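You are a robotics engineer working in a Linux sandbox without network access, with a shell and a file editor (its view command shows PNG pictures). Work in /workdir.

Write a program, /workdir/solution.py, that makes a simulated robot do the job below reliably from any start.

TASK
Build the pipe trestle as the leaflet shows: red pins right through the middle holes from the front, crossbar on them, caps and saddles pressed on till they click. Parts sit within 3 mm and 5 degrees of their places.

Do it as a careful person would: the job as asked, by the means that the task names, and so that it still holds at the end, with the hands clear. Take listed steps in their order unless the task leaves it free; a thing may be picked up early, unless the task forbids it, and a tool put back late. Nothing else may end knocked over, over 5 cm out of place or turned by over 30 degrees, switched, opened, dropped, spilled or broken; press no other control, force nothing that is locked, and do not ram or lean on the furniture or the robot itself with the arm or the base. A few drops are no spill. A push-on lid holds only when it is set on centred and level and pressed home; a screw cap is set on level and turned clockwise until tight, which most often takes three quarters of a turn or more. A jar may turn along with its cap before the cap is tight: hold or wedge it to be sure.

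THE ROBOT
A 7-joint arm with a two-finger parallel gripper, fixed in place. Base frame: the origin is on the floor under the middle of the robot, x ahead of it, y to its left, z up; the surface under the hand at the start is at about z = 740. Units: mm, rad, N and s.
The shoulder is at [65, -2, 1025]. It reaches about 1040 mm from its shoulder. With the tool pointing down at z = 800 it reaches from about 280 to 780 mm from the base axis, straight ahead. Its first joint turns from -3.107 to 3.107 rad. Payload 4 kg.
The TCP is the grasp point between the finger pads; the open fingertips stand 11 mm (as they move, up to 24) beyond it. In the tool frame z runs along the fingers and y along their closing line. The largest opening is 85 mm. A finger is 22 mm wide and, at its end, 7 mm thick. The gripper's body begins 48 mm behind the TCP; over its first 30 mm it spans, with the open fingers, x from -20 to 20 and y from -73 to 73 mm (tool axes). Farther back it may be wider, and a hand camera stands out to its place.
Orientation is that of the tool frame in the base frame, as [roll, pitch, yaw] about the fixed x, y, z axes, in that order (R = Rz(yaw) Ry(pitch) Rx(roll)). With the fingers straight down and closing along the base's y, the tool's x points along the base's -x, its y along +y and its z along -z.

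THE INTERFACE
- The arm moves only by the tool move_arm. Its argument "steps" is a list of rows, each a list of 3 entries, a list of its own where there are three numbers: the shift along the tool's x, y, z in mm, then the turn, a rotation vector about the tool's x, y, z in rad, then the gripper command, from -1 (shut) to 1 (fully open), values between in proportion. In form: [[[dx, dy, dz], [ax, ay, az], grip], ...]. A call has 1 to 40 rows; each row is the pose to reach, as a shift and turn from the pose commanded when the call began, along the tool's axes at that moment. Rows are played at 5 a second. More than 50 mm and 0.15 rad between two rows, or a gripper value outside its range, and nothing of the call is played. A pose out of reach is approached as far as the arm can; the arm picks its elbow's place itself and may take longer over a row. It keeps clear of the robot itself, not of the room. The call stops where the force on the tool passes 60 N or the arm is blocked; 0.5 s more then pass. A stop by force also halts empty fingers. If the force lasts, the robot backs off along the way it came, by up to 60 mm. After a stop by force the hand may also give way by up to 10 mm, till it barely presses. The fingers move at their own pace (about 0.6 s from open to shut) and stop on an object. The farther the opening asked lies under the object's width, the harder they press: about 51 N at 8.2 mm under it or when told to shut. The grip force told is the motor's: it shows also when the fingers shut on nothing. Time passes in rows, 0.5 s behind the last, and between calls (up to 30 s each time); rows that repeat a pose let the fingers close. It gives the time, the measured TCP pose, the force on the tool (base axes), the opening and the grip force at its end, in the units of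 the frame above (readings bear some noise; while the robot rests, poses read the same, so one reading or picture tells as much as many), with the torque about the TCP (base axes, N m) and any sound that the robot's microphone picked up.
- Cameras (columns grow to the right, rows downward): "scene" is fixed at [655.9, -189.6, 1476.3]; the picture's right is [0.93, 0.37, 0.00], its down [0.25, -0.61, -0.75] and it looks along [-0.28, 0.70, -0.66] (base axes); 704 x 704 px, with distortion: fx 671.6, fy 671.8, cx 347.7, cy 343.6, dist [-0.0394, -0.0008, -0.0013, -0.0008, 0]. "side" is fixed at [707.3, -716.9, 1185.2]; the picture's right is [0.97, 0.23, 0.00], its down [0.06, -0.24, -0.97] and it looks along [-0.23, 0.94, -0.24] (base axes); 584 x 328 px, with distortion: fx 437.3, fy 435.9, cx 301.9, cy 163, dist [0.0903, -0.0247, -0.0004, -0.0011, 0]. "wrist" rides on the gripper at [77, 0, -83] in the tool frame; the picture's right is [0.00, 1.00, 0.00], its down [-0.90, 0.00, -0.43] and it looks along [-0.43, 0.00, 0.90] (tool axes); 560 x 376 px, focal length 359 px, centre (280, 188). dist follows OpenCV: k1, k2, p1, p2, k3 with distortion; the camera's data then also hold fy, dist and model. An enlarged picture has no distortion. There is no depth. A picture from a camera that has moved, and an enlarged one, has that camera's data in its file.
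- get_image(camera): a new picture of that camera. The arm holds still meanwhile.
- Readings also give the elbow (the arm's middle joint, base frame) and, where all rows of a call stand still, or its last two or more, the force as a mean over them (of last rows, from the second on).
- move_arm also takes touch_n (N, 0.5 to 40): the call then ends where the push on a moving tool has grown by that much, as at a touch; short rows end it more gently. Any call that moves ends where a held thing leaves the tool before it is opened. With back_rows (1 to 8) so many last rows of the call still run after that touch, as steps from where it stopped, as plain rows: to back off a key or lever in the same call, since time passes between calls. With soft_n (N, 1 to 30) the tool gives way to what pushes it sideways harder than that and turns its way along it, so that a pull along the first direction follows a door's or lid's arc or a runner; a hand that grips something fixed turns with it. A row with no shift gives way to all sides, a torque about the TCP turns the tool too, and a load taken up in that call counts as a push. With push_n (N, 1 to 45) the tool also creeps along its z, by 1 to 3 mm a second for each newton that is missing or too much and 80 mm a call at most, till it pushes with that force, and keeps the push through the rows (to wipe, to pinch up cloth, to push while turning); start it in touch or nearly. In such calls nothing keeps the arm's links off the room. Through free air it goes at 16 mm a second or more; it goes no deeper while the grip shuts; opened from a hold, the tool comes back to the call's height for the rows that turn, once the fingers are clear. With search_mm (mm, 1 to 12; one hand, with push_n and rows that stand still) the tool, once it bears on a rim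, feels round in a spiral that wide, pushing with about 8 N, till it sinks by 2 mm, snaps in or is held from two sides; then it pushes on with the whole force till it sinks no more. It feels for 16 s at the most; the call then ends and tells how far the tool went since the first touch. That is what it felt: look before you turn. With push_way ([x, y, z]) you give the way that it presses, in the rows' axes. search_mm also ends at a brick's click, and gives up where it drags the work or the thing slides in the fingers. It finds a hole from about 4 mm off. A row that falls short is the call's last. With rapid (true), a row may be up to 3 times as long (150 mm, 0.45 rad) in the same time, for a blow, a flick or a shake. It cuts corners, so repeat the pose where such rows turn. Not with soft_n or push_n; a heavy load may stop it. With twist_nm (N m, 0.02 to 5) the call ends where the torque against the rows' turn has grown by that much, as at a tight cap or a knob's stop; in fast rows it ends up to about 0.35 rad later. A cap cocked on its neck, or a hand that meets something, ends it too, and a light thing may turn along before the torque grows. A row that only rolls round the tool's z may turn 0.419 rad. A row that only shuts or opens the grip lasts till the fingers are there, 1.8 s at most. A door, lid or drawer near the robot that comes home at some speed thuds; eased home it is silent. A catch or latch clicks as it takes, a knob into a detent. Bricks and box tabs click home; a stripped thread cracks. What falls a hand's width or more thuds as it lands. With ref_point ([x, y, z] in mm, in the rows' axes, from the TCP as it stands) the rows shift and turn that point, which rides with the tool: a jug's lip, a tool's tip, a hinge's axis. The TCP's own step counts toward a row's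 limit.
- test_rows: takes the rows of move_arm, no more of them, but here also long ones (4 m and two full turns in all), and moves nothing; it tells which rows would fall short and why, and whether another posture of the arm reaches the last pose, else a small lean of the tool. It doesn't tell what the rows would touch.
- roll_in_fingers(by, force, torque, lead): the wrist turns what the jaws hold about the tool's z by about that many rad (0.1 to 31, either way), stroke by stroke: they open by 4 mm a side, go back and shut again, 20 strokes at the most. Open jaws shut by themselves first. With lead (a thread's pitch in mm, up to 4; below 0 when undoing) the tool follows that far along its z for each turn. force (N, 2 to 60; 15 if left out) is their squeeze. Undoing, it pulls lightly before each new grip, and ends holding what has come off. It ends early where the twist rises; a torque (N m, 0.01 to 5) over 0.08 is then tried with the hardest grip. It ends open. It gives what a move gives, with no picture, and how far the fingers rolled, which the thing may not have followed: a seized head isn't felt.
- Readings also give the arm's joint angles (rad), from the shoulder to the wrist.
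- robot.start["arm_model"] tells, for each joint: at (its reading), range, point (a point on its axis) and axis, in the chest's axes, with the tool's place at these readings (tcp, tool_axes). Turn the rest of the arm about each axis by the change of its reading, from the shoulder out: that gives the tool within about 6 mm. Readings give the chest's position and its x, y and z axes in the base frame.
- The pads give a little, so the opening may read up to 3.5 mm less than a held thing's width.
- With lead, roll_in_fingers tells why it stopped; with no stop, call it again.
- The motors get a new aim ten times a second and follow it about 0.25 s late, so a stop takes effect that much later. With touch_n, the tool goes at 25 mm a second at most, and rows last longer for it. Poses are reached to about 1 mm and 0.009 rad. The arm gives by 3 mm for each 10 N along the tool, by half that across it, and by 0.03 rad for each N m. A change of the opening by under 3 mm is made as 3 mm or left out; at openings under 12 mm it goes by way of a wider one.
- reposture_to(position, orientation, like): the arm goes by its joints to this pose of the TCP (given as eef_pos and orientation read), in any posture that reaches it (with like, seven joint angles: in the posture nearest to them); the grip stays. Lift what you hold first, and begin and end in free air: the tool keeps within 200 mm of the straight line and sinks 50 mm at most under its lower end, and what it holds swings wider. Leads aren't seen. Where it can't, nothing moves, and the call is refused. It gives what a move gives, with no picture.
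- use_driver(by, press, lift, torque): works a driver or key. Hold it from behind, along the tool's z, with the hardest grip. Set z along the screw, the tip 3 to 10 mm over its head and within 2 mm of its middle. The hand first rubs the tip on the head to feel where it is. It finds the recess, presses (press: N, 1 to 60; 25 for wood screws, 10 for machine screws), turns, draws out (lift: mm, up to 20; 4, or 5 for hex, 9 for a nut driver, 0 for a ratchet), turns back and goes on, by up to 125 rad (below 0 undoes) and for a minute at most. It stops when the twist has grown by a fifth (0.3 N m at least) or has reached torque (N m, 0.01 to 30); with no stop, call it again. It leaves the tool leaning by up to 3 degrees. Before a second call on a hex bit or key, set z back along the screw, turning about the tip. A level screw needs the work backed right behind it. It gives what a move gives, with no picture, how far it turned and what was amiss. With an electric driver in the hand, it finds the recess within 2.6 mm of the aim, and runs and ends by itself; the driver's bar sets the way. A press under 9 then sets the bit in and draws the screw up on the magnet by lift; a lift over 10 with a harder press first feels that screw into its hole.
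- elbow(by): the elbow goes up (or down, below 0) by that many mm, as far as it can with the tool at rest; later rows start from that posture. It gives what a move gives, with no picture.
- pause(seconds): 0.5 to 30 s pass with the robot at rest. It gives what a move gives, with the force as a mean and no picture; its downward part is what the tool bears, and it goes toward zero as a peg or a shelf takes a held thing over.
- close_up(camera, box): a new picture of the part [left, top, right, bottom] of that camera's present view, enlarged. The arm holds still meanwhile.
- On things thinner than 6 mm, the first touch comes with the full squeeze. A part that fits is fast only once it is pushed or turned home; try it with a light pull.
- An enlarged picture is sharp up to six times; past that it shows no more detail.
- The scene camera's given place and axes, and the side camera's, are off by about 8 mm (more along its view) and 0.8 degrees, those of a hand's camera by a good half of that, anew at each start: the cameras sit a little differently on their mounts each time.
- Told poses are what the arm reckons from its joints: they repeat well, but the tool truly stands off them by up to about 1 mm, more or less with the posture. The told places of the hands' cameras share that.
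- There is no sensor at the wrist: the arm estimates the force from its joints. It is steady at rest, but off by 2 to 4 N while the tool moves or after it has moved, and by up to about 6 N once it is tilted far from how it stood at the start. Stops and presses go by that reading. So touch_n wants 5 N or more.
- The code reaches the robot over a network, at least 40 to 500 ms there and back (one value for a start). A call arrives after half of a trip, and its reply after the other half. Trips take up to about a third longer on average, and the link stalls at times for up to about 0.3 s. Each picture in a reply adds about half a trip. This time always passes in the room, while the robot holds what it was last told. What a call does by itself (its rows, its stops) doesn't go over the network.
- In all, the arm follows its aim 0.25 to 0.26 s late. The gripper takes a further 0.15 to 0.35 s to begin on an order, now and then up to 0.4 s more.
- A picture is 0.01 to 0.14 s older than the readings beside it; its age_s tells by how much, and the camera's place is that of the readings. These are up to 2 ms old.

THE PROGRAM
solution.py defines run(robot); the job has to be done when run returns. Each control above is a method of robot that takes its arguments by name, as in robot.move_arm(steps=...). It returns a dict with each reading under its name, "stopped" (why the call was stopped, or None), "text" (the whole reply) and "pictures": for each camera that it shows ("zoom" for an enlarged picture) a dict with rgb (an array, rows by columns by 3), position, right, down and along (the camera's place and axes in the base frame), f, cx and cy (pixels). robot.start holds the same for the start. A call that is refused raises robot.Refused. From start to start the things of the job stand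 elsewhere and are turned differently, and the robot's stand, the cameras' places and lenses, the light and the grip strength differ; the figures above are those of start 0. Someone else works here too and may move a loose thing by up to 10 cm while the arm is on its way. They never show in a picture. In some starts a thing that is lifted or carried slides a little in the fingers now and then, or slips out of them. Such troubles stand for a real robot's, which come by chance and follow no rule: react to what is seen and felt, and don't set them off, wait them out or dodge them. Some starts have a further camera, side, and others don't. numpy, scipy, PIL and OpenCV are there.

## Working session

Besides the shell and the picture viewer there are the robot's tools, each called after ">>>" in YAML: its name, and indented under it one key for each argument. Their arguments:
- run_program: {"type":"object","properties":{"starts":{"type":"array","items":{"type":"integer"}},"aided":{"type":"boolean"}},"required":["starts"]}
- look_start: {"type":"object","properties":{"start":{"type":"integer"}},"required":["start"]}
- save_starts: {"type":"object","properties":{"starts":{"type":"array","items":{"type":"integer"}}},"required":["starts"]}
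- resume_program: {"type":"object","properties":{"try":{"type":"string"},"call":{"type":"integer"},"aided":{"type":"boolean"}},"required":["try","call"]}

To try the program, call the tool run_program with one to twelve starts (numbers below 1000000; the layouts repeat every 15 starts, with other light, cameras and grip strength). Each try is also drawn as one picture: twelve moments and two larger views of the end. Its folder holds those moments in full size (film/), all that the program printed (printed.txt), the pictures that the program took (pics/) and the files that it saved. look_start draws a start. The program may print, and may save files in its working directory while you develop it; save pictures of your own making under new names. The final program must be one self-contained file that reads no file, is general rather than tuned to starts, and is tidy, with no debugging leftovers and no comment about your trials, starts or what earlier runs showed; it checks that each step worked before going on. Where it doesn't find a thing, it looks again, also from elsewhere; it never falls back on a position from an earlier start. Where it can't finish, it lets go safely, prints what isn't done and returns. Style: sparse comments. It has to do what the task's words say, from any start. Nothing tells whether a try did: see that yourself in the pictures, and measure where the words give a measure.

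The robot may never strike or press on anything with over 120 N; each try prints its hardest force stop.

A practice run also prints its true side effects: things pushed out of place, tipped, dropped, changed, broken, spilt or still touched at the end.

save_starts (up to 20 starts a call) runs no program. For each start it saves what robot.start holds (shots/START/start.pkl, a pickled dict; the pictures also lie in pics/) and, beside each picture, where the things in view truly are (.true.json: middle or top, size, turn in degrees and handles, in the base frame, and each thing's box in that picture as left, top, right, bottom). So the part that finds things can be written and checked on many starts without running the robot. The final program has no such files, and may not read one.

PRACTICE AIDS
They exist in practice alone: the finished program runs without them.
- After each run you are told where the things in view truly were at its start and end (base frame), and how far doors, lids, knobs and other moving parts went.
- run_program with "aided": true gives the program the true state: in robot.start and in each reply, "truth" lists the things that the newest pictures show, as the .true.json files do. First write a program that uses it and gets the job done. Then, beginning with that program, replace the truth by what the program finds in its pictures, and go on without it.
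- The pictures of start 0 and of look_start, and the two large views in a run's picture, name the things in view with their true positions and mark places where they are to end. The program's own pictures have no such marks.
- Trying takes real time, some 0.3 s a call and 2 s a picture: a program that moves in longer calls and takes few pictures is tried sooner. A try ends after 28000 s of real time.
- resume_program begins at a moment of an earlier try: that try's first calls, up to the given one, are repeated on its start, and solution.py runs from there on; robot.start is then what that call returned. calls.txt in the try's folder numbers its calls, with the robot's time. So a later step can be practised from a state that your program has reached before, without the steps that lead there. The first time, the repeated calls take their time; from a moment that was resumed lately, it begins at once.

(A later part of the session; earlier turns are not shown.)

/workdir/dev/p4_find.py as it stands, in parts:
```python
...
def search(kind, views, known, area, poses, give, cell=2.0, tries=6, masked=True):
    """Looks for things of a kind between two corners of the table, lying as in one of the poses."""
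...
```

View /tmp/a.png

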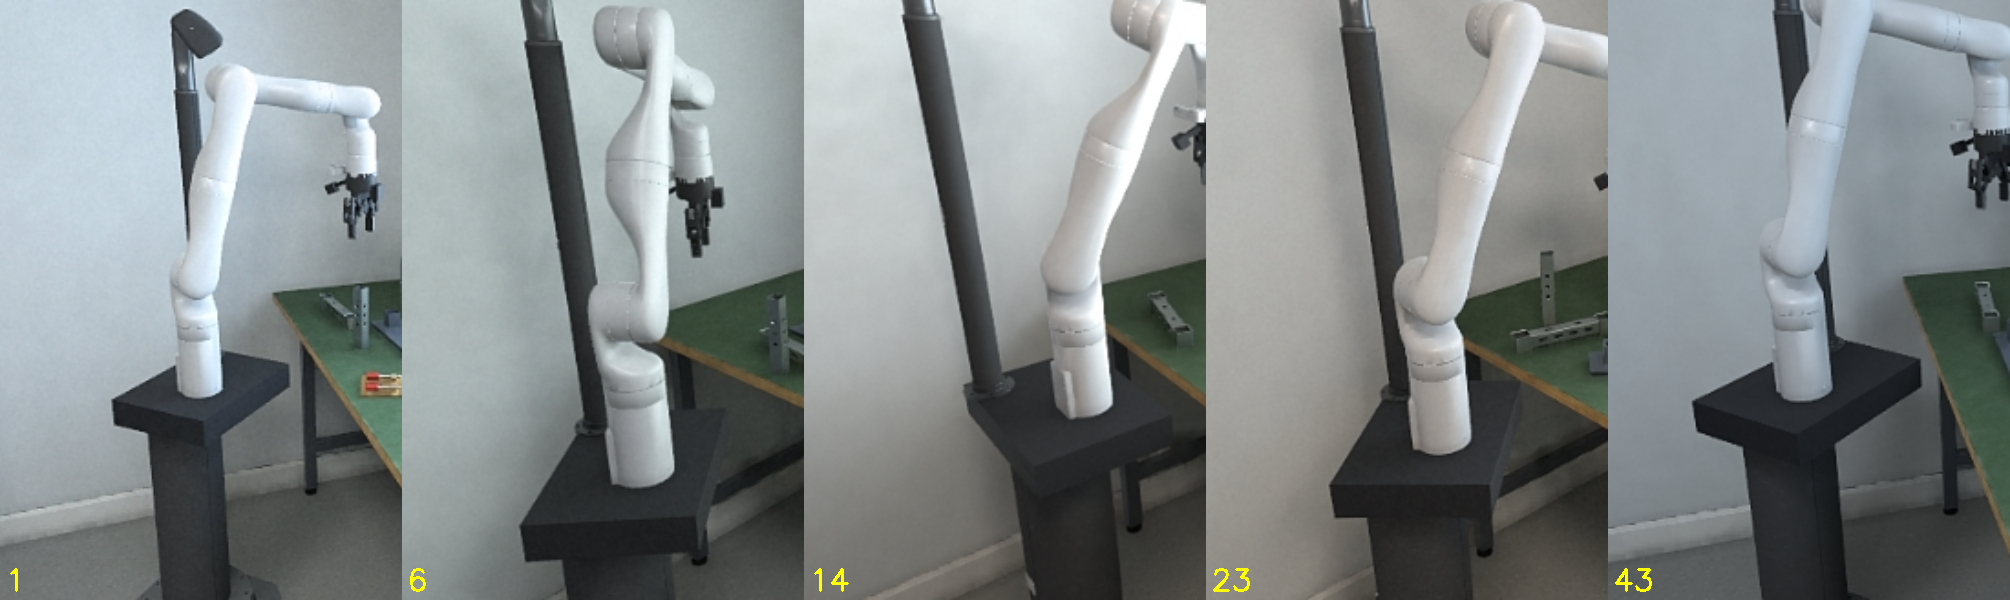

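```bash
cd /workdir && python3 - <<'P'
import pickle,glob,numpy as np,cv2
np.set_printoptions(precision=1,suppress=True,linewidth=200)
def cam(n):
    p=pickle.load(open(f'shots/{n}/start.pkl','rb'))['pictures']['side']
    R=np.c_[p['right'],p['down'],p['along']]
    K=np.array([[p['f'],0,p['cx']],[0,p.get('fy',p['f']),p['cy']],[0,0,1]])
    def px(X):
        Y=(np.array(X,float)-p['position'])@R
        return np.array([p['cx'],p['cy']])+p['f']*Y[...,:2]/Y[...,2:]
    x=int((px([0,100,1500])[0]+px([0,100,750])[0])/2); x0=max(0,x-110)
    def ray(u,v):
        q=cv2.undistortPoints(np.array([[[x0+u*328/600,v*328/600]]],float),K,np.array(p['dist'],float))[0,0]
        return np.array(p['position']),R@np.r_[q,1]
    return ray
def tri(obs):
    A=np.zeros((3,3));b=np.zeros(3)
    for o,d in obs:
        d=d/np.linalg.norm(d);M=np.eye(3)-np.outer(d,d);A+=M;b+=M@o
    return np.linalg.solve(A,b)
c={n:cam(n) for n in (1,6,14,23,43)}
print('base',tri([c[6](592-402,430),c[14](990-804,388),c[23](1398-1206,395),c[43](1828-1608,343)]))
print('step',tri([c[1](185,92),c[6](543-402,42),c[14](922-804,17),c[23](1358-1206,30),c[43](1788-1608,12)]))
for uv in ((185,10),(222,42),(205,55),(170,25)):
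    o,d=c[1](*uv); t=(150-o[1])/d[1]; print(uv,o+t*d)
s=pickle.load(open('shots/1/start.pkl','rb')); im=s['pictures']['side']['rgb'][:110,130:300]
cv2.imwrite('/tmp/a.png',cv2.resize(im,None,fx=6,fy=6,interpolation=cv2.INTER_CUBIC)[:,:,::-1])
P
grep -h "j3,7" runs/01[5-9]*/log.txt | python3 -c "
import sys,re,numpy as np
b=[]
for l in sys.stdin:
    m=re.search(r't=\d+ \d+ \[(.*?)\]',l)
    x,y,z=map(float,m[1].split()); b.append((np.arctan2(y,x-60),np.hypot(x-60,y),z))
b=np.array(b); k=np.argsort(-b[:,0])[:25]; print(b[k].round(2))
"; grep -l "leant" runs/*/log.txt
```

```text
base [-71.  156.2 746. ]
step [ -62.6  157.1 1412.4]
(185, 10) [ -32.4  150.  1598.3]
(222, 42) [  58.7  150.  1533.7]
(205, 55) [  10.4  150.  1505.8]
(170, 25) [ -77.4  150.  1567.1]
[[   1.9   599.76 1099.8 ]
 [   1.89  469.03 1099.8 ]
 [   1.86  458.05  978.6 ]
 [   1.86  388.   1093.5 ]
 [   1.85  514.58 1077.9 ]
 [   1.85  460.12  979.8 ]
 [   1.85  517.56 1076.  ]
 [   1.85  516.81 1076.9 ]
 [   1.85  444.65 1094.9 ]
 [   1.85  523.65 1076.2 ]
 [   1.84  454.37  979.5 ]
 [   1.83  389.63 1094.5 ]
 [   1.81  461.1   980.  ]
 [   1.81  463.51  981.2 ]
 [   1.8   495.19 1051.9 ]
 [   1.8   425.26 1092.5 ]
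 [   1.8   494.86 1055.1 ]
 [   1.79  457.79  981.2 ]
 [   1.79  469.12 1097.9 ]
 [   1.78  502.69 1053.3 ]
 [   1.77  437.65 1094.6 ]
 [   1.77  437.48 1054.  ]
 [   1.77  507.73 1053.1 ]
 [   1.76  459.87  980.  ]
 [   1.76  511.06 1054.5 ]]
runs/017_start36/log.txt
runs/018_start3/log.txt
runs/019_start110/log.txt
```

View /tmp/a.png

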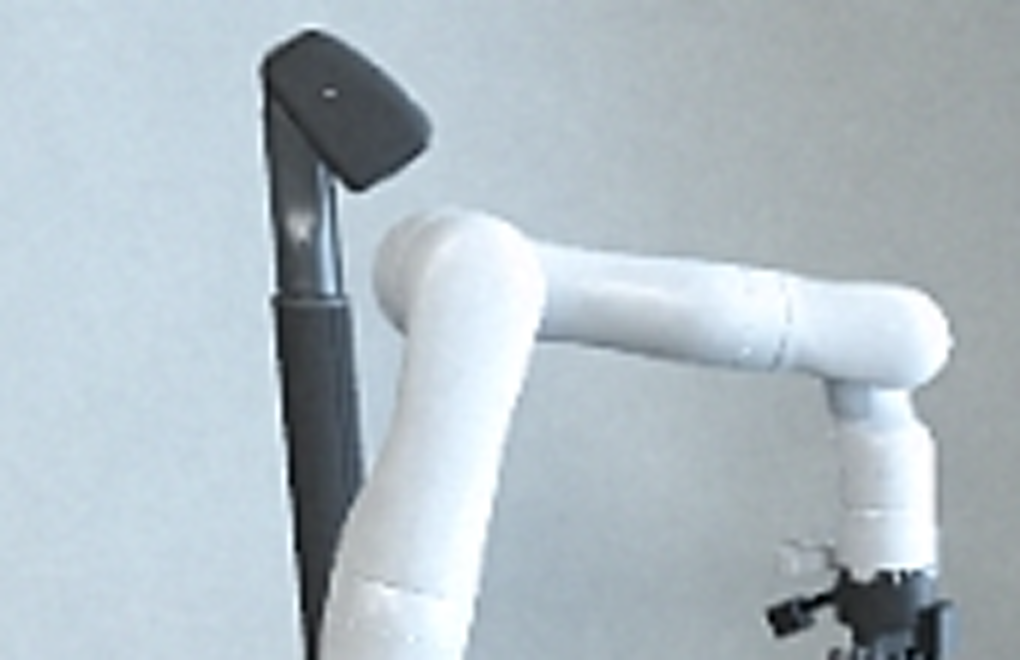

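```bash
cd /workdir && grep -B3 -A2 "leant" runs/017_start36/log.txt runs/018_start3/log.txt | cut -c1-420; echo; grep -h "j3,7" runs/01[5-9]*/log.txt | python3 -c "
import sys,re,numpy as np
b=[]
for l in sys.stdin:
    m=re.search(r't=\d+ \d+ \[(.*?)\]',l)
    x,y,z=map(float,m[1].split())
    if np.arctan2(y,x-60)>1.55 and z>1020: print('%.2f %.0f'%(np.arctan2(y,x-60),np.hypot(x-60,y)),l[:200].strip())
" | sort -r | head -50
```

```text
runs/017_start36/log.txt-[107]   mv t=254 4 [ 76.2 630.4 880. ] err [ 0.6 -0.3 -1.9] [-6. -1. -2.] F [ 2. -0.  0.] w 30.00 j3,7 0.05 -2.06   
runs/017_start36/log.txt-[108]   mv t=256 13 [ 76.1 630.7 860.6] err [ 0.3  0.2 15.3] [ 1. -1. -2.] F [ 0. -0.  1.] w 30.00 j3,7 0.05 -2.08 {'touch_n': 6} stopped in row 10: the force on the tool changed by as much as was asked; the commanded pose now lies on the row's line, as far along as the tool got stopped in row 10: the force on the tool changed by as much as was asked; the commanded pose now lies on the row's 
runs/017_start36/log.txt-[109]   mv t=258 3 [ 76.2 630.7 860.6] err [0.1 0.  0. ] [0. 0. 0.] F [0. 0. 3.] w 45.60 j3,7 0.05 -2.08   
runs/017_start36/log.txt:[110]   mv t=260 5 [ 75.1 617.9 875.2] err [ 30.7 -14.4 -17.2] [-15. -10.  -8.] F [ 1. -0.  4.] w 45.60 j3,7 -0.02 -2.10  stopped in row 4: the arm was blocked (hand on something outside); the commanded pose is now the measured one the wrist leant on something, up to 62 N | hardest press of base, trunk or arm so far: 62 N | stops so far: 1 | stopped in row 4: the arm was blocked (hand on some
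runs/017_start36/log.txt-[110] plan left post cost 6.02 rests 0 direct True w 30 [  0.   0. 140.] lean 0.00 side 0.00
runs/017_start36/log.txt-[111]   mv t=266 22 [222.7 450.8 963.3] err [-0.1 -0.2  0.1] [6. 2. 0.] F [ 1. -1.  2.] w 45.60 j3,7 -0.41 -0.84   hardest press of base, trunk or arm so far: 62 N | stops so far: 1
--
runs/018_start3/log.txt-[552] plan right cap cost 174.69 rests 144 direct True w 34 [ 0.   0.  16.5] lean 60.00 side 0.87
runs/018_start3/log.txt-[554]   mv t=1132 22 [347.9 367.7 810. ] err [-0.1 -0.4 -0.2] [-3. -1. -0.] F [ 0. -1. -1.] w 50.20 j3,7 0.42 0.79   
runs/018_start3/log.txt-[555]   mv t=1137 22 [308.8 398.5 810.3] err [0.2 0.3 0.1] [-1. -3.  6.] F [ 2. -2.  4.] w 49.80 j3,7 0.97 -1.17   
runs/018_start3/log.txt:[556]   mv t=1142 15 [310.8 432.5 803.5] err [-15.3 -37.7   3. ] [-8.  0.  4.] F [ 2. -1.  2.] w 50.20 j3,7 0.67 -2.18  stopped in row 13: the arm was blocked (forearm on something outside); the commanded pose is now the measured one the forearm leant on something, up to 24 N | stops so far: 1 | stopped in row 13: the arm was blocked (forearm on something outside); the commanded pose is now th
runs/018_start3/log.txt-[556] !! trouble right cap the arm was stopped on its way
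runs/018_start3/log.txt-[556] plan right cap cost 174.69 rests 144 direct True w 34 [ 0.   0.  16.5] lean 60.00 side 0.87
runs/018_start3/log.txt:[558]   mv t=1148 5 [313.  425.5 804.2] err [-13.1 -44.7   3.7] [-16.   1.   6.] F [ 2. -2.  3.] w 50.20 j3,7 0.15 -2.48  stopped in row 2: the arm was blocked (forearm on something outside); the commanded pose is now the measured one the forearm leant on something, up to 54 N | hardest press of base, trunk or arm so far: 53 N | stops so far: 2 | stopped in row 2: the arm was blocked (forearm 
runs/018_start3/log.txt-[558] !! trouble right cap the arm was stopped on its way
runs/018_start3/log.txt-[558] plan right cap cost 174.69 rests 144 direct True w 34 [ 0.   0.  16.5] lean 60.00 side 0.87
runs/018_start3/log.txt:[559]   mv t=1153 5 [315.8 425.3 804. ] err [-10.3 -44.9   3.5] [-21.   5.   6.] F [ 2. -1.  2.] w 50.20 j3,7 0.16 -2.46  stopped in row 3: the arm was blocked (forearm on something outside); the commanded pose is now the measured one the forearm leant on something, up to 37 N | hardest press of base, trunk or arm so far: 53 N | stops so far: 3 | stopped in row 3: the arm was blocked (forearm 
runs/018_start3/log.txt-[559] !! trouble right cap the arm was stopped on its way
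runs/018_start3/log.txt-[559] plan right cap cost 174.69 rests 144 direct True w 34 [ 0.   0.  16.5] lean 60.00 side 0.87
runs/018_start3/log.txt:[560]   mv t=1158 5 [316.8 425.2 804. ] err [ -9.3 -45.    3.5] [-18.   5.   9.] F [ 3. -1.  3.] w 50.20 j3,7 0.16 -2.46  stopped in row 2: the arm was blocked (forearm on something outside); the commanded pose is now the measured one the forearm leant on something, up to 26 N | hardest press of base, trunk or arm so far: 53 N | stops so far: 4 | stopped in row 2: the arm was blocked (forearm 
runs/018_start3/log.txt-[560] !! trouble right cap the arm was stopped on its way
runs/018_start3/log.txt-[560] plan right cap cost 174.69 rests 144 direct True w 34 [ 0.   0.  16.5] lean 60.00 side 0.87
runs/018_start3/log.txt:[561]   mv t=1164 5 [318.2 425.4 803.3] err [ -7.9 -44.8   2.8] [-24.   4.   5.] F [ 1. -2.  3.] w 50.20 j3,7 0.17 -2.46  stopped in row 3: the arm was blocked (forearm on something outside); the commanded pose is now the measured one the forearm leant on something, up to 54 N | hardest press of base, trunk or arm so far: 53 N | stops so far: 5 | stopped in row 3: the arm was blocked (forearm 
runs/018_start3/log.txt-[561] !! trouble right cap the arm was stopped on its way
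runs/018_start3/log.txt-[562]   mv t=1169 24 [ 278.1  358.4 1099.7] err [ 0.2 -0.6 -0.3] [ 1. -1.  2.] F [ 2. -1. -0.] w 50.20 j3,7 0.08 -1.65   hardest press of base, trunk or arm so far: 53 N | stops so far: 5

1.90 600 [323]   mv t=705 15 [-131.1  568.5 1099.8] err [ 0.5 -0.1 -0.2] [-3.  2.  5.] F [-1. -1. -0.] w 85.20 j3,7 -0.61 -0.25   hardest press of base, trunk or arm so far: 62 N | stops so far: 1
1.89 469 [302]   mv t=668 13 [ -89.1  444.7 1099.8] err [ 1.  -0.7 -0.2] [ 0. -4.  0.] F [0. 0. 1.] w 85.20 j3,7 -0.77 -0.18   hardest press of base, trunk or arm so far: 62 N | stops so far: 1
1.86 388 [656]   mv t=1337 22 [ -48.9  372.4 1093.5] err [-0.3  0.1 -1.8] [ 3. -0.  0.] F [0. 1. 1.] w 85.30 j3,7 -0.89 1.83
1.85 524 [647]   mv t=1310 11 [ -84.2  503.4 1076.2] err [-0.8  0.4 -2.6] [-1. -1.  0.] F [ 1. -1.  0.] w 85.30 j3,7 -0.85 1.64
1.85 518 [686]   mv t=1404 16 [ -84.1  497.1 1076. ] err [-0.9  0.1 -2.8] [-3. -3.  4.] F [ 1. -0. -0.] w 85.30 j3,7 -0.75 1.70
1.85 517 [849]   mv t=1768 16 [ -83.8  496.4 1076.9] err [-0.6 -0.6 -1.9] [-3.  1. -2.] F [-1.  0.  0.] w 85.30 j3,7 -0.75 1.69
1.85 515 [740]   mv t=1527 6 [ -83.4  494.2 1077.9] err [-0.3  0.2 -0.9] [-4.  1. -3.] F [ 1. -2.  0.] w 85.30 j3,7 -0.80 1.67
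1.85 445 [739]   mv t=1525 22 [ -63.7  427.1 1094.9] err [-0.1  0.4 -0.4] [-2. -1. -2.] F [-0.  0.  0.] w 85.30 j3,7 -0.85 1.78
1.83 390 [460]   mv t=1111 22 [ -41.4  376.2 1094.5] err [ 0.   0.4 -0.8] [-3. -4.  4.] F [-2.  2. -2.] w 85.20 j3,7 -0.62 1.82
1.80 495 [697]   mv t=1434 4 [ -50.8  482.3 1055.1] err [-0.2 -0.2  0.2] [-2. -6. -0.] F [ 1. -0. -1.] w 85.30 j3,7 -1.30 1.34
1.80 495 [696]   mv t=1432 6 [ -51.4  482.5 1051.9] err [-0.8 -0.  -3. ] [ 0.  2. -1.] F [2. 0. 1.] w 85.30 j3,7 -1.30 1.34
1.80 425 [695]   mv t=1431 22 [ -35.5  414.4 1092.5] err [-0.6  0.1 -2.8] [0. 2. 1.] F [ 1.  0. -0.] w 85.30 j3,7 -1.73 1.43
1.79 469 [646]   mv t=1307 22 [ -42.   457.9 1097.9] err [-0.6 -0.1 -2.1] [-2. -4.  3.] F [-0. -1.  0.] w 85.30 j3,7 -0.85 1.35
1.78 503 [817]   mv t=1703 7 [ -43.1  492.  1053.3] err [-1.  -0.2 -1.6] [-3.  3. -1.] F [ 2. -0.  1.] w 85.30 j3,7 -0.64 1.69
1.77 508 [859]   mv t=1795 6 [ -38.4  498.1 1053.1] err [-0.5 -0.5 -1.8] [-4.  2. -1.] F [ 0. -1. -0.] w 85.30 j3,7 -0.53 1.73
1.77 438 [858]   mv t=1793 22 [ -26.1  429.1 1094.6] err [-1.7 -0.8 -0.7] [-3. -0.  3.] F [ 1. -0. -1.] w 85.30 j3,7 -0.53 1.90
1.77 437 [816]   mv t=1701 22 [ -25.2  429.1 1054. ] err [-0.3 -0.8 -0.9] [-2. -0.  2.] F [ 2.  0. -0.] w 85.30 j3,7 -0.71 1.74
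1.76 511 [730]   mv t=1500 8 [ -35.8  502.  1054.5] err [-0.   0.2 -0.4] [-4.  2. -1.] F [ 1. -1.  0.] w 85.30 j3,7 -0.88 1.58
1.75 476 [848]   mv t=1764 22 [ -26.7  467.6 1098. ] err [-1.3 -0.4 -2. ] [-8.  1. -1.] F [ 0. -0. -0.] w 85.30 j3,7 -0.43 0.99
1.75 476 [685]   mv t=1400 22 [ -26.1  468.3 1097.9] err [-0.7  0.3 -2.1] [-1. -5. -3.] F [ 1.  0. -0.] w 85.30 j3,7 -0.59 0.94
1.74 450 [655]   mv t=1332 22 [ -15.7  443.3 1093.6] err [-0.3  0.1 -1.7] [-3. -5.  1.] F [0. 0. 0.] w 85.30 j3,7 -0.43 -0.24
1.72 527 [729]   mv t=1497 22 [ -19.9  521.  1061.8] err [-0.1 -0.3 -1.4] [-1.  0.  1.] F [1. 1. 1.] w 85.30 j3,7 -0.78 1.15
1.71 600 [22]   mv t=39 13 [ -24.2  594.2 1100.4] err [0.4 0.2 0.4] [-4. -1. -3.] F [ 1. -1.  1.] w 85.30 j3,7 -0.37 -0.16
1.71 599 [27]   mv t=60 13 [ -21.2  593.9 1099.4] err [-0.2 -0.6 -0.6] [ 1. -3.  1.] F [-0. -1.  0.] w 85.20 j3,7 -0.39 -0.16
1.71 470 [3]   mv t=8 20 [  -6.2  465.4 1100.5] err [0.1 0.1 0.5] [ 0. -2.  1.] F [ 0. -1.  2.] w 85.30 j3,7 -0.52 -0.11
1.71 464 [694]   mv t=1424 22 [  -6.4  459.3 1093.2] err [-0.9  0.3 -2.1] [-1. -3.  4.] F [-0.  1. -0.] w 85.30 j3,7 -0.27 -0.22
1.70 600 [25]   mv t=45 13 [ -17.   594.9 1100.1] err [-0.5 -0.2  0.1] [ 0. -3. -5.] F [ 1. -0.  0.] w 85.20 j3,7 -0.37 -0.16
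1.70 472 [7]   mv t=27 24 [  -1.4  467.6 1100.6] err [2.  1.9 0.6] [ 1. -5. -1.] F [-1. -1.  2.] w 85.20 j3,7 -0.54 -0.12
1.70 470 [6]   mv t=17 24 [  -0.4  465.7 1100. ] err [-0.4 -0.5  0. ] [-2. -4.  0.] F [-0. -0. -2.] w 85.20 j3,7 -0.50 -0.11
1.70 469 [857]   mv t=1788 22 [  -0.2  465.  1094.1] err [-0.6 -0.9 -1.2] [-3.  2. -3.] F [ 1. -0. -0.] w 85.30 j3,7 -0.28 -0.23
1.69 494 [738]   mv t=1520 22 [  -0.3  490.8 1094.1] err [-0.4  0.2 -1.2] [-8. -3.  0.] F [ 2.  1. -0.] w 85.30 j3,7 -0.22 -0.22
1.69 444 [301]   mv t=664 22 [   8.4  441.4 1100.3] err [ 0.6 -0.2  0.3] [-1. -1.  7.] F [-0. -0.  0.] w 85.20 j3,7 -0.07 -0.68   hardest press of base, trunk or arm so far: 62 N | stops so far: 1
1.67 494 [652]   mv t=1322 22 [  12.8  491.3 1093.7] err [-1.   1.  -1.6] [-3. -4.  0.] F [-0. -1.  1.] w 85.30 j3,7 -0.11 -1.52
1.66 484 [459]   mv t=1106 22 [  16.4  481.7 1094. ] err [-0.8  0.5 -1.3] [-6. -1.  5.] F [ 0.  1. -2.] w 85.20 j3,7 -0.16 -0.21
1.66 420 [1]   mv t=2 5 [  23.1  418.1 1100.1] err [-0.3 -0.3  0.1] [-1.  0.  0.] F [-1. -2. -1.] w 85.30 j3,7 -0.21 1.43
1.65 564 [691]   mv t=1416 22 [  15.5  562.2 1086.2] err [-0.6  0.4 -2.3] [ 0. -0. -3.] F [-0.  0.  1.] w 85.30 j3,7 0.06 -1.80
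1.65 563 [854]   mv t=1780 22 [  16.   560.9 1086.8] err [-0.1 -0.9 -1.7] [-6.  5. -3.] F [ 0. -1.  0.] w 85.30 j3,7 0.05 -1.80
1.65 561 [745]   mv t=1539 22 [  15.5  558.8 1087.8] err [-0.7 -0.1 -0.7] [-5. -2. -5.] F [-1. -1.  0.] w 85.30 j3,7 0.06 -1.81
1.64 573 [653]   mv t=1325 12 [  19.5  571.9 1093.2] err [-1.   0.4 -2.1] [-1. -0.  1.] F [ 1. -1. -0.] w 85.30 j3,7 -0.02 -2.00
1.64 567 [855]   mv t=1782 5 [  19.8  565.1 1093.7] err [-0.8 -0.5 -1.6] [-5.  4.  4.] F [ 0. -1.  0.] w 85.30 j3,7 0.08 -1.95
1.64 567 [692]   mv t=1417 5 [  19.7  565.2 1093.2] err [-0.9 -0.4 -2.1] [-3.  3.  3.] F [ 0.  0. -1.] w 85.30 j3,7 0.10 -1.95
1.64 564 [746]   mv t=1541 5 [  20.5  562.7 1094.1] err [-0.1  0.  -1.2] [-3. -2.  1.] F [-0.  0.  0.] w 85.30 j3,7 0.09 -1.95
1.62 387 [4]   mv t=5 5 [  42.5  386.7 1086.6] err [  2.4 -32.8 -13.4] [21.  1. -3.] F [ 0. -0. -0.] w 85.20 j3,7 0.00 1.52  stopped in row 2: the arm was blocked (forearm on the robot's body); the commanded p
1.62 386 [3]   mv t=3 5 [  41.7  385.2 1085.1] err [  3.1 -34.3 -14.9] [18.  2. -3.] F [-1. -0.  0.] w 85.20 j3,7 0.00 1.52  stopped in row 2: the arm was blocked (forearm on the robot's body); the commanded p
1.62 385 [2]   mv t=2 5 [  40.4  384.2 1083.4] err [  2.4 -35.2 -16.6] [16.  2. -4.] F [ 0. -2. -0.] w 85.20 j3,7 0.00 1.52  stopped in row 2: the arm was blocked (forearm on the robot's body); the commanded p
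1.62 382 [1]   mv t=1 5 [  40.   381.7 1081.2] err [  3.2 -37.7 -18.8] [11. -0. -4.] F [0. 1. 0.] w 85.20 j3,7 0.00 1.52  stopped in row 2: the arm was blocked (forearm on the robot's body); the commanded pose
1.60 601 [251]   mv t=623 15 [  42.1  600.8 1098.9] err [ 0.2  1.1 -1.1] [ 0. -7. -3.] F [-1. -1.  2.] w 85.20 j3,7 -0.26 -0.12
1.60 600 [340]   mv t=799 15 [  42.   599.7 1101.4] err [ 0.1 -0.   1.4] [ 1.  0. -2.] F [-1.  0.  1.] w 85.20 j3,7 -0.21 -0.68
1.60 600 [319]   mv t=758 15 [  42.1  599.7 1101.6] err [ 0.2 -0.   1.6] [-3.  3. -5.] F [ 0. -0.  2.] w 85.20 j3,7 -0.19 -0.68
1.60 600 [298]   mv t=717 15 [  42.5  599.8 1101.8] err [0.6 0.1 1.8] [ 1.  3. -2.] F [-2.  1.  2.] w 85.20 j3,7 -0.24 -0.69
```

```bash
cd /workdir && grep -n -B22 -A6 "trouble" runs/019_start108/log.txt | cut -c1-330
```

```text
127-[101]   mv t=219 19 [511.9  20.3 905. ] err [ 0.4 -0.4  4. ] [-2. -0.  2.] F [ 1.  1. -2.] w 30.00 j3,7 0.02 -0.45 {'touch_n': 8} stopped in row 19: the force on the tool changed by as much as was asked; the commanded pose now lies on the row's line, as far along as the tool got stopped in row 19: the force on the tool chang
128-[101] left right post 0.03 [-0.41  0.64 -0.03] F [ 1.2  1.3 -2.3]
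129-[102]   mv t=221 3 [512.   20.3 905.1] err [0.1 0.  0.1] [0. 0. 0.] F [2. 1. 1.] w 41.70 j3,7 0.02 -0.45   
130-[103]   mv t=223 6 [511.8  20.6 949.8] err [-0.1  0.2 -0.3] [0. 0. 0.] F [-1.  2.  0.] w 41.70 j3,7 0.02 -0.45   
131-[104]   mv t=224 4 [511.2  21.1 976.7] err [ 0.3  0.6 -0.3] [-0. -0.  0.] F [ 0. -0. -1.] w 41.70 j3,7 0.02 -0.46   
132-[105] fit#15 post (511.2 20.9 836.7) yaw -114.0 tilt 0.1 sc 1.00 ev 79 
133-[105] !! misfit right post short -0.31 aside 0.61 askew 0.10 score 1.00 clicked False
134-[105] plan left pin cost 42.56 rests 0 direct True w 18 [ 0. -4.  0.] lean 0.15 side 1.00
135-[106]   mv t=230 22 [ 373.3 -167.6  842.7] err [-0.4  0.7  0.3] [ 1.  0. -2.] F [ 0.  2. -1.] w 33.60 j3,7 0.09 0.39   
136-[107] fit#16 pin (403.9 -173.7 754.6) yaw -99.8 tilt 0.2 sc 0.92 ev 46 
137-[107] fit#17 pin (403.9 -173.7 754.6) yaw -99.8 tilt 0.2 sc 0.92 ev 46 
138-[108]   mv t=231 2 [ 372.5 -168.2  822.1] err [-1.   0.3 -0.3] [ 1.  0. -4.] F [ 0.  1. -0.] w 33.60 j3,7 0.08 0.39   
139-[109]   mv t=233 4 [ 372.5 -168.1  772. ] err [-0.9  0.4 -0.4] [ 1.  0. -4.] F [1. 1. 1.] w 33.60 j3,7 0.06 0.41 {'touch_n': 10}  
140-[110]   mv t=235 4 [ 372.8 -168.2  772.4] err [-0.6  0.3 -0. ] [ 1.  0. -4.] F [1. 1. 0.] w 33.60 j3,7 0.06 0.41   
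141-[111] fit#18 pin (403.9 -173.9 754.6) yaw -99.8 tilt 0.2 sc 0.93 ev 47 
142-[111] fit#19 pin (403.9 -173.9 754.6) yaw -99.8 tilt 0.2 sc 0.93 ev 47 
143-[112]   mv t=236 3 [ 372.8 -168.2  772.4] err [-0.6  0.3 -0. ] [ 1.  0. -4.] F [1. 1. 1.] w 17.60 j3,7 0.06 0.41   
144-[113]   mv t=238 3 [ 372.8 -167.9  802.9] err [-0.7  0.6  0.5] [ 1.  0. -2.] F [ 1.  0. -1.] w 17.60 j3,7 0.07 0.40   
145-[114]   mv t=240 7 [468.4 -87.6 820.6] err [-0.1  0.5 -0.8] [-2.  4.  4.] F [ 2.  1. -0.] w 17.60 j3,7 0.12 0.06   
146-[115]   mv t=244 23 [568.2 171.9 976.4] err [ -1.3 -41.2  -0.6] [-3.  3. 21.] F [ 0.  0. -0.] w 0.00 j3,7 0.10 -0.68  stopped in row 18: the held thing left the tool; the commanded pose is now the measured one heard: thud | stopped in row 18: the held thing left the tool; the commanded pose is now the measured one
147-[116]   mv t=245 3 [568.4 171.8 976.1] err [ 0.2 -0.1 -0.3] [ 2. -1. -0.] F [ 0.  1. -0.] w 24.90 j3,7 0.10 -0.68   
148-[117]   mv t=247 5 [ 568.2  172.2 1021.1] err [-0.3  0.4  0. ] [ 0. -0. -0.] F [ 0.  1. -2.] w 24.90 j3,7 0.10 -0.68   
149:[117] !! trouble left pin the pin slipped out of the fingers
150-[118]   mv t=251 18 [586.  136.  970.7] err [-0.   0.4  0.3] [ 4. -1.  2.] F [0. 2. 2.] w 85.10 j3,7 0.47 -2.05   
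151-[121]   mv t=256 17 [620.  147.6 970.3] err [-0.3  1.  -0.1] [-4.  0. -2.] F [-0.  1. -0.] w 85.10 j3,7 -0.07 -0.80   
152-[123]   mv t=261 18 [609.2 183.4 970.9] err [-0.3  0.5  0.5] [-3. -2.  0.] F [ 0. -1. -2.] w 85.10 j3,7 -0.42 0.59   
153-[125]   mv t=265 17 [574.5 173.9 971. ] err [-0.3  0.5  0.6] [-3. -3. -3.] F [-1.  2.  1.] w 85.10 j3,7 -0.80 1.90   
154-[126] views 4
155-[126] fit#20 saddle (648.3 -167.6 755.5) yaw -1.7 tilt 0.0 sc 1.00 ev 14 
```

```bash
cd /workdir && sed -n '/def push_home/,/def secure/p' dev/p7_build.py; grep -B12 -A3 "could not be gripped" runs/019_start105/log.txt runs/019_start107/log.txt | cut -d: -f2- | cut -c1-260
```

```text
    def push_home(self, place):
        """Pushes the part on with the fingertips."""
        arm, part, kind, way = self.arm, place.part, KIT[place.kind], place.way
        travel = max(0, place.misfit(part)[0])
        options = [(cost, push.width, T) for push in kind.pushes for T, cost in
                   zip(part.T @ push.poses, self.effort(part, part.T @ push.poses, push.width, [way * (travel + 3)], .5))]
        cost, width, T = min(options, key=lambda option: option[0])
        if np.isinf(cost):
            raise Trouble(f"the fingertips cannot get at the {part.kind}")
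        arm.opening, clicks = width, arm.clicks
        self.go(backed(T, 35))
        if not arm.slide(T, 5, touch_n=10):
            arm.back_off()
            return
        arm.trim(T)
        arm.slide(shifted(T, way * (travel + 18 if kind.clicks else travel + 9)), 3, touch_n=8 if place.kind == "pin" else 12)
        if kind.clicks and arm.clicks == clicks:
            arm.press(way, 45)
        if kind.clicks and arm.clicks == clicks:
            arm.slide(shifted(arm.aim, way * 5), 1.5, rest=0)
        log("pushed", place, "clicks", arm.clicks - clicks, "F", arm.force)  #dbg
        place.clicked |= arm.clicks > clicks
        arm.slide(T, rest=2)
        arm.slide(backed(T, 35))
        part.T = place.goal

    def secure(self, place):
runs/019_start105/log.txt-[284] plan left cap cost 45.46 rests 0 direct True w 34 [ 0.   0.  16.5] lean 15.00 side 0.00
runs/019_start105/log.txt-[285]   mv t=647 22 [ 577.   352.2 1097. ] err [ 0.7 -0.2 -0.2] [4. 4. 1.] F [-1. -0. -0.] w 49.60 j3,7 -0.22 0.38   
runs/019_start105/log.txt-[286]   mv t=650 13 [581.4 347.6 838. ] err [-0.   0.5 -0.4] [ 4.  1. -0.] F [-1. -1. -0.] w 49.60 j3,7 -0.23 0.49   
runs/019_start105/log.txt-[287] fit#71 cap (591.8 366.0 750.5) yaw 60.6 tilt 0.0 sc 1.00 ev 63 
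runs/019_start105/log.txt-[287] fit#72 cap (591.8 366.0 750.5) yaw 60.6 tilt 0.0 sc 1.00 ev 63 
runs/019_start105/log.txt-[288]   mv t=652 2 [584.4 352.5 818.3] err [ 0.8  1.1 -0.8] [ 5.  3. -0.] F [-0.  0.  0.] w 49.60 j3,7 -0.23 0.49   
 10}  
runs/019_start105/log.txt-[290]   mv t=656 4 [589.9 363.1 770.7] err [-0.1  0.4 -0.1] [ 4.  1. -1.] F [-1.  1. -0.] w 49.60 j3,7 -0.21 0.48   
runs/019_start105/log.txt-[291] fit#73 cap (591.8 366.0 750.5) yaw 60.6 tilt 0.0 sc 0.08 ev -44 
runs/019_start105/log.txt-[291] fit#74 cap (542.8 278.9 750.5) yaw 60.6 tilt 0.0 sc 0.00 ev 0 
runs/019_start105/log.txt-[292]   mv t=657 3 [589.9 363.1 770.7] err [-0.1  0.4 -0.1] [ 5.  3. -0.] F [-1.  1. -0.] w 49.60 j3,7 -0.21 0.48   
runs/019_start105/log.txt-[293]   mv t=659 5 [584.9 352.4 814. ] err [ 0.6 -0.3 -0.1] [-1. -2. -1.] F [-0. -1.  0.] w 49.60 j3,7 -0.23 0.49   
[293] !! trouble left cap the cap could not be gripped
runs/019_start105/log.txt-[294]   mv t=664 22 [587.2 345.4 970.6] err [0.4 0.  0.2] [ 1.  2. -2.] F [ 0. -1. -0.] w 85.30 j3,7 0.15 -0.99   
runs/019_start105/log.txt-[295]   mv t=668 16 [589.5 339.9 969.7] err [ 1.   0.1 -0.7] [ 0.  4. -1.] F [-2.  0. -0.] w 85.30 j3,7 0.41 -2.12   
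runs/019_start105/log.txt-[297]   mv t=673 17 [618.3 360.4 970.2] err [ 0.6 -0.5 -0.2] [2. 3. 0.] F [-0. -1.  1.] w 85.30 j3,7 0.14 -0.73   
--
runs/019_start107/log.txt-[206] !! misfit crossbar short -0.72 aside 0.46 askew 0.72 score 0.80 clicked False
runs/019_start107/log.txt-[206] plan left cap cost 24.58 rests 0 direct True w 34 [ 0.   0.  16.5] lean 7.50 side 0.00
runs/019_start107/log.txt-[207]   mv t=455 21 [683.7 201.9 839.3] err [ 0.2  0.2 -0.1] [-2.  1.  4.] F [-2.  1.  0.] w 50.40 j3,7 -0.02 0.40   
runs/019_start107/log.txt-[208] fit#54 cap (692.1 208.5 750.5) yaw 38.4 tilt 0.0 sc 1.00 ev 63 
runs/019_start107/log.txt-[208] fit#55 cap (692.1 208.5 750.5) yaw 38.4 tilt 0.0 sc 1.00 ev 63 
runs/019_start107/log.txt-[209]   mv t=457 2 [685.9 203.8 819.6] err [0.3 0.5 0. ] [-2.  1. -0.] F [-1.  2. -0.] w 50.40 j3,7 -0.02 0.40   
 10}  
runs/019_start107/log.txt-[211]   mv t=462 4 [691.  207.8 770. ] err [0.3 0.4 0. ] [-2.  1. -0.] F [-1.  0. -1.] w 50.40 j3,7 0.00 0.41   
runs/019_start107/log.txt-[212] fit#56 cap (692.1 208.5 750.5) yaw 38.4 tilt 0.0 sc 0.09 ev -42 
runs/019_start107/log.txt-[212] fit#57 cap (643.4 177.9 750.5) yaw 46.7 tilt 0.0 sc 0.63 ev 7 
runs/019_start107/log.txt-[213]   mv t=464 3 [691.  207.8 770. ] err [0.3 0.4 0. ] [-2.  1. -0.] F [-1.  1. -1.] w 50.40 j3,7 0.00 0.41   
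runs/019_start107/log.txt-[214]   mv t=466 5 [687.1 205.  814.9] err [0.7 0.7 0.3] [ 0. -0.  0.] F [-1. -1.  1.] w 50.40 j3,7 0.00 0.41   
[214] !! trouble left cap the cap could not be gripped
runs/019_start107/log.txt-[215]   mv t=471 22 [654.3 173.3 971.1] err [0.7 0.7 0.7] [-1. -5. -1.] F [-1.  1.  0.] w 85.20 j3,7 0.35 -1.11   
runs/019_start107/log.txt-[216]   mv t=475 14 [633.2 154.2 970.3] err [ 0.9  0.3 -0.1] [ 2. -1.  5.] F [-0.  1. -0.] w 85.20 j3,7 0.59 -2.01   
runs/019_start107/log.txt-[219]   mv t=481 17 [666.7 165.4 970.2] err [ 0.1  0.2 -0.2] [-3.  2.  2.] F [-0.  0.  1.] w 85.20 j3,7 0.15 -0.71   
```

```bash
cd /workdir && grep -n "stops so far: 1" runs/019_start108/log.txt | head -1 | cut -c1-60; n=$(grep -n "stops so far: 1" runs/019_start108/log.txt | head -1 | cut -d: -f1); sed -n "$((n-22)),$((n+22))p" runs/019_start108/log.txt | cut -c1-300
```

```text
401:[293]   mv t=558 6 [569.7 145.  914.1] err [ 1.7  0.2 -1
[276]   mv t=526 4 [ 649.  -167.9  797.6] err [0.2 0.3 0.2] [-4. -2. -3.] F [ 1.  0. -0.] w 36.70 j3,7 0.34 0.46   
[277]   mv t=528 7 [621.6 -10.4 822.1] err [-0.2  0.  -0.1] [-3. -3.  3.] F [ 0.  0. -0.] w 36.70 j3,7 0.21 0.73   
[278]   mv t=532 14 [556.2 122.1 939.1] err [-0.4  0.  -0.4] [-2.  1. -0.] F [ 1. -0. -0.] w 36.70 j3,7 0.08 0.95   
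[279] fit#69 crossbar (552.6 112.4 869.5) yaw -114.1 tilt 0.0 sc 0.84 ev 33 
[280]   mv t=533 4 [566.4 145.4 941.2] err [-1.  -0.  -0.6] [-2.  1.  0.] F [ 0.  0. -1.] w 36.70 j3,7 0.08 0.91   
[281] fit#70 saddle (566.7 145.0 929.5) yaw 65.9 tilt 0.1 sc 0.91 ev 50 
[281] hold sunk saddle shift [-0.05  0.44 -0.09] turn [0. 0. 0.] sc 0.91 ev 50
[281] hold swung saddle shift [-0.87  0.3   0.68] turn [0. 0. 0.] sc 0.98 ev 59
[281] hold chosen saddle shift [-0.05  0.44 -0.09] turn [0. 0. 0.] sc 0.98 ev 59
[282]   mv t=535 5 [566.7 145.6 916.2] err [-0.3 -0.  -0.5] [-2.  1.  0.] F [1. 2. 0.] w 36.70 j3,7 0.07 0.91   
[283]   mv t=537 10 [567.3 145.5 896.5] err [ 0.3 -0.1  5.8] [-1.  2.  0.] F [0. 1. 3.] w 36.70 j3,7 0.07 0.91 {'touch_n': 8} stopped in row 10: the force on the tool changed by as much as was asked; the commanded pose now lies on the row's line, as far along as the tool got stopped in row 10: the f
[283] left left saddle 1.79 [-0.26  0.18 -1.79] F [0.5 1.3 2.7]
[284]   mv t=539 6 [567.9 146.2 895.3] err [ 0.6  0.7 -1.2] [ 6. -4. -0.] F [-5.  0. 28.] w 36.70 j3,7 0.07 0.91 {'push_n': 28}  
[285]   mv t=542 3 [567.5 145.8 896.9] err [-0.4 -0.4 17. ] [0. 0. 0.] F [0. 2. 1.] w 48.70 j3,7 0.06 0.91   
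[286]   mv t=544 5 [567.8 145.5 924.1] err [  0.4  -0.  -17.8] [-5.  0. -1.] F [ 0.  0. -0.] w 48.70 j3,7 0.06 0.90   
[287]   mv t=545 4 [566.9 145.3 943.2] err [-0.3  0.1 -0.4] [ 0. -0. -0.] F [ 0. -0.  0.] w 48.70 j3,7 0.06 0.90   
[288] fit#71 saddle (567.7 145.0 883.3) yaw -113.5 tilt 0.5 sc 0.87 ev 64 
[288] !! misfit left saddle short 0.28 aside 0.32 askew 0.80 score 0.87 clicked False
[289]   mv t=550 24 [567.7 144.2 959.4] err [-0.6 -0.5 -0.4] [ 1.  0. -0.] F [-0.  1. -1.] w 0.00 j3,7 0.40 -0.50   
[290]   mv t=553 9 [567.7 144.7 924.5] err [-0.3 -0.2 -0.3] [ 1.  0. -0.] F [0. 0. 0.] w 0.00 j3,7 0.39 -0.48 {'touch_n': 10}  
[291]   mv t=554 4 [567.7 144.7 924.6] err [-0.3 -0.2 -0.2] [ 1.  0. -0.] F [ 0.  1. -0.] w 0.00 j3,7 0.39 -0.48   
[292]   mv t=556 8 [568.  144.8 915.6] err [ 0.  -0.1  9.1] [ 1.  2. -0.] F [-0. -0.  2.] w 0.00 j3,7 0.38 -0.48 {'touch_n': 12} stopped in row 8: the force on the tool changed by as much as was asked; the commanded pose now lies on the row's line, as far along as the tool got stopped in row 8: the 
[293]   mv t=558 6 [569.7 145.  914.1] err [ 1.7  0.2 -1.5] [7. 1. 2.] F [-0.  0.  0.] w 0.00 j3,7 0.38 -0.47 {'push_n': 45} stopped in row 4: the force on the tool passed its limit at 60 N (the readings are from after the stop); the commanded pose is now the measured one stops so far: 1, the hardes
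[294]   mv t=559 4 [569.2 145.3 914. ] err [-0.5  0.3 29.6] [ 2. -4. -0.] F [-2. -0.  8.] w 0.00 j3,7 0.37 -0.47   stops so far: 1, the hardest at 60 N
[294] pushed left saddle clicks 0 F [-1.9 -0.5  7.9]
[295]   mv t=561 5 [567.6 145.6 949.9] err [-0.4  0.7 25.1] [ 3. -6.  3.] F [-1.  0. -0.] w 0.00 j3,7 0.38 -0.50   stops so far: 1, the hardest at 60 N
[296]   mv t=562 2 [568.5 144.6 959.1] err [ 0.2 -0.1 -0.7] [-4. -2. -7.] F [ 0.  1. -2.] w 0.00 j3,7 0.39 -0.51   stops so far: 1, the hardest at 60 N
[297]   mv t=563 5 [544.6 155.1 942.8] err [-0.2  0.1 -0.4] [-3. -0. -5.] F [0. 1. 0.] w 0.00 j3,7 0.38 -0.54   stops so far: 1, the hardest at 60 N
[298] fit#72 saddle (567.3 145.6 882.1) yaw -114.2 tilt 0.5 sc 0.94 ev 72 
[298] !! misfit left saddle short -0.85 aside 0.37 askew 0.50 score 0.94 clicked False
[299]   mv t=565 4 [567.6 145.2 957.8] err [-0.3 -0.2 -0.8] [-2. -3. -2.] F [-0.  0.  0.] w 0.00 j3,7 0.39 -0.52   stops so far: 1, the hardest at 60 N
[300]   mv t=567 9 [567.8 145.2 922.8] err [ 0.1 -0.3 -0.8] [-2. -1. -2.] F [-1.  1.  1.] w 0.00 j3,7 0.38 -0.51 {'touch_n': 10}  stops so far: 1, the hardest at 60 N
[301]   mv t=569 4 [567.8 145.3 923.2] err [ 0.1 -0.2 -0.4] [-2. -3. -2.] F [-1.  1.  1.] w 0.00 j3,7 0.38 -0.51   stops so far: 1, the hardest at 60 N
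[302]   mv t=571 8 [567.8 145.1 914.4] err [ 0.1 -0.4  8.8] [-2. -1. -2.] F [1. 0. 2.] w 0.00 j3,7 0.37 -0.51 {'touch_n': 12} stopped in row 8: the force on the tool changed by as much as was asked; the commanded pose now lies on the row's line, as far along as the tool got stops so far: 1, the hard
[303]   mv t=573 6 [568.4 144.9 913.9] err [ 0.6 -0.2 -0.5] [10. -0.  2.] F [-10.  -3.  45.] w 0.00 j3,7 0.36 -0.50 {'push_n': 45}  heard: snap | stops so far: 1, the hardest at 60 N
[303] pushed left saddle clicks 1 F [-10.1  -3.4  44.7]
[304]   mv t=574 5 [567.6 146.  920.5] err [-0.1  0.5 -3.1] [-8. -3. -2.] F [ 0. -1. -1.] w 0.00 j3,7 0.37 -0.52   stops so far: 1, the hardest at 60 N
[305]   mv t=576 4 [568.1 145.8 959.5] err [0.2 0.4 0.9] [-2.  3. -2.] F [1. 1. 1.] w 0.00 j3,7 0.37 -0.53   stops so far: 1, the hardest at 60 N
[306]   mv t=577 4 [544.8 155.4 943.9] err [-0.1  0.   0.7] [-2.  3. -2.] F [1. 1. 0.] w 0.00 j3,7 0.37 -0.55   stops so far: 1, the hardest at 60 N
[307] fit#73 saddle (567.2 144.9 882.3) yaw -114.1 tilt 0.5 sc 1.00 ev 80 
[307] !! misfit left saddle short -0.66 aside 0.37 askew 0.51 score 1.00 clicked True
[307] plan right saddle cost 10.50 rests 0 direct True w 37 [ 0.  0. 18.] lean 0.00 side 0.00
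[308]   mv t=582 22 [ 688.6 -229.3  890.7] err [-0.4  0.6  1.4] [-4. -2.  0.] F [-1.  0.  1.] w 53.50 j3,7 0.56 -0.95   stops so far: 1, the hardest at 60 N
[309]   mv t=584 5 [ 688.5 -230.1  837.8] err [-0.5 -0.2  0.4] [-4.  0.  0.] F [0. 1. 1.] w 53.50 j3,7 0.55 -0.93   stops so far: 1, the hardest at 60 N
[310] fit#74 saddle (688.2 -230.2 755.5) yaw 94.3 tilt 0.0 sc 1.00 ev 85 
```

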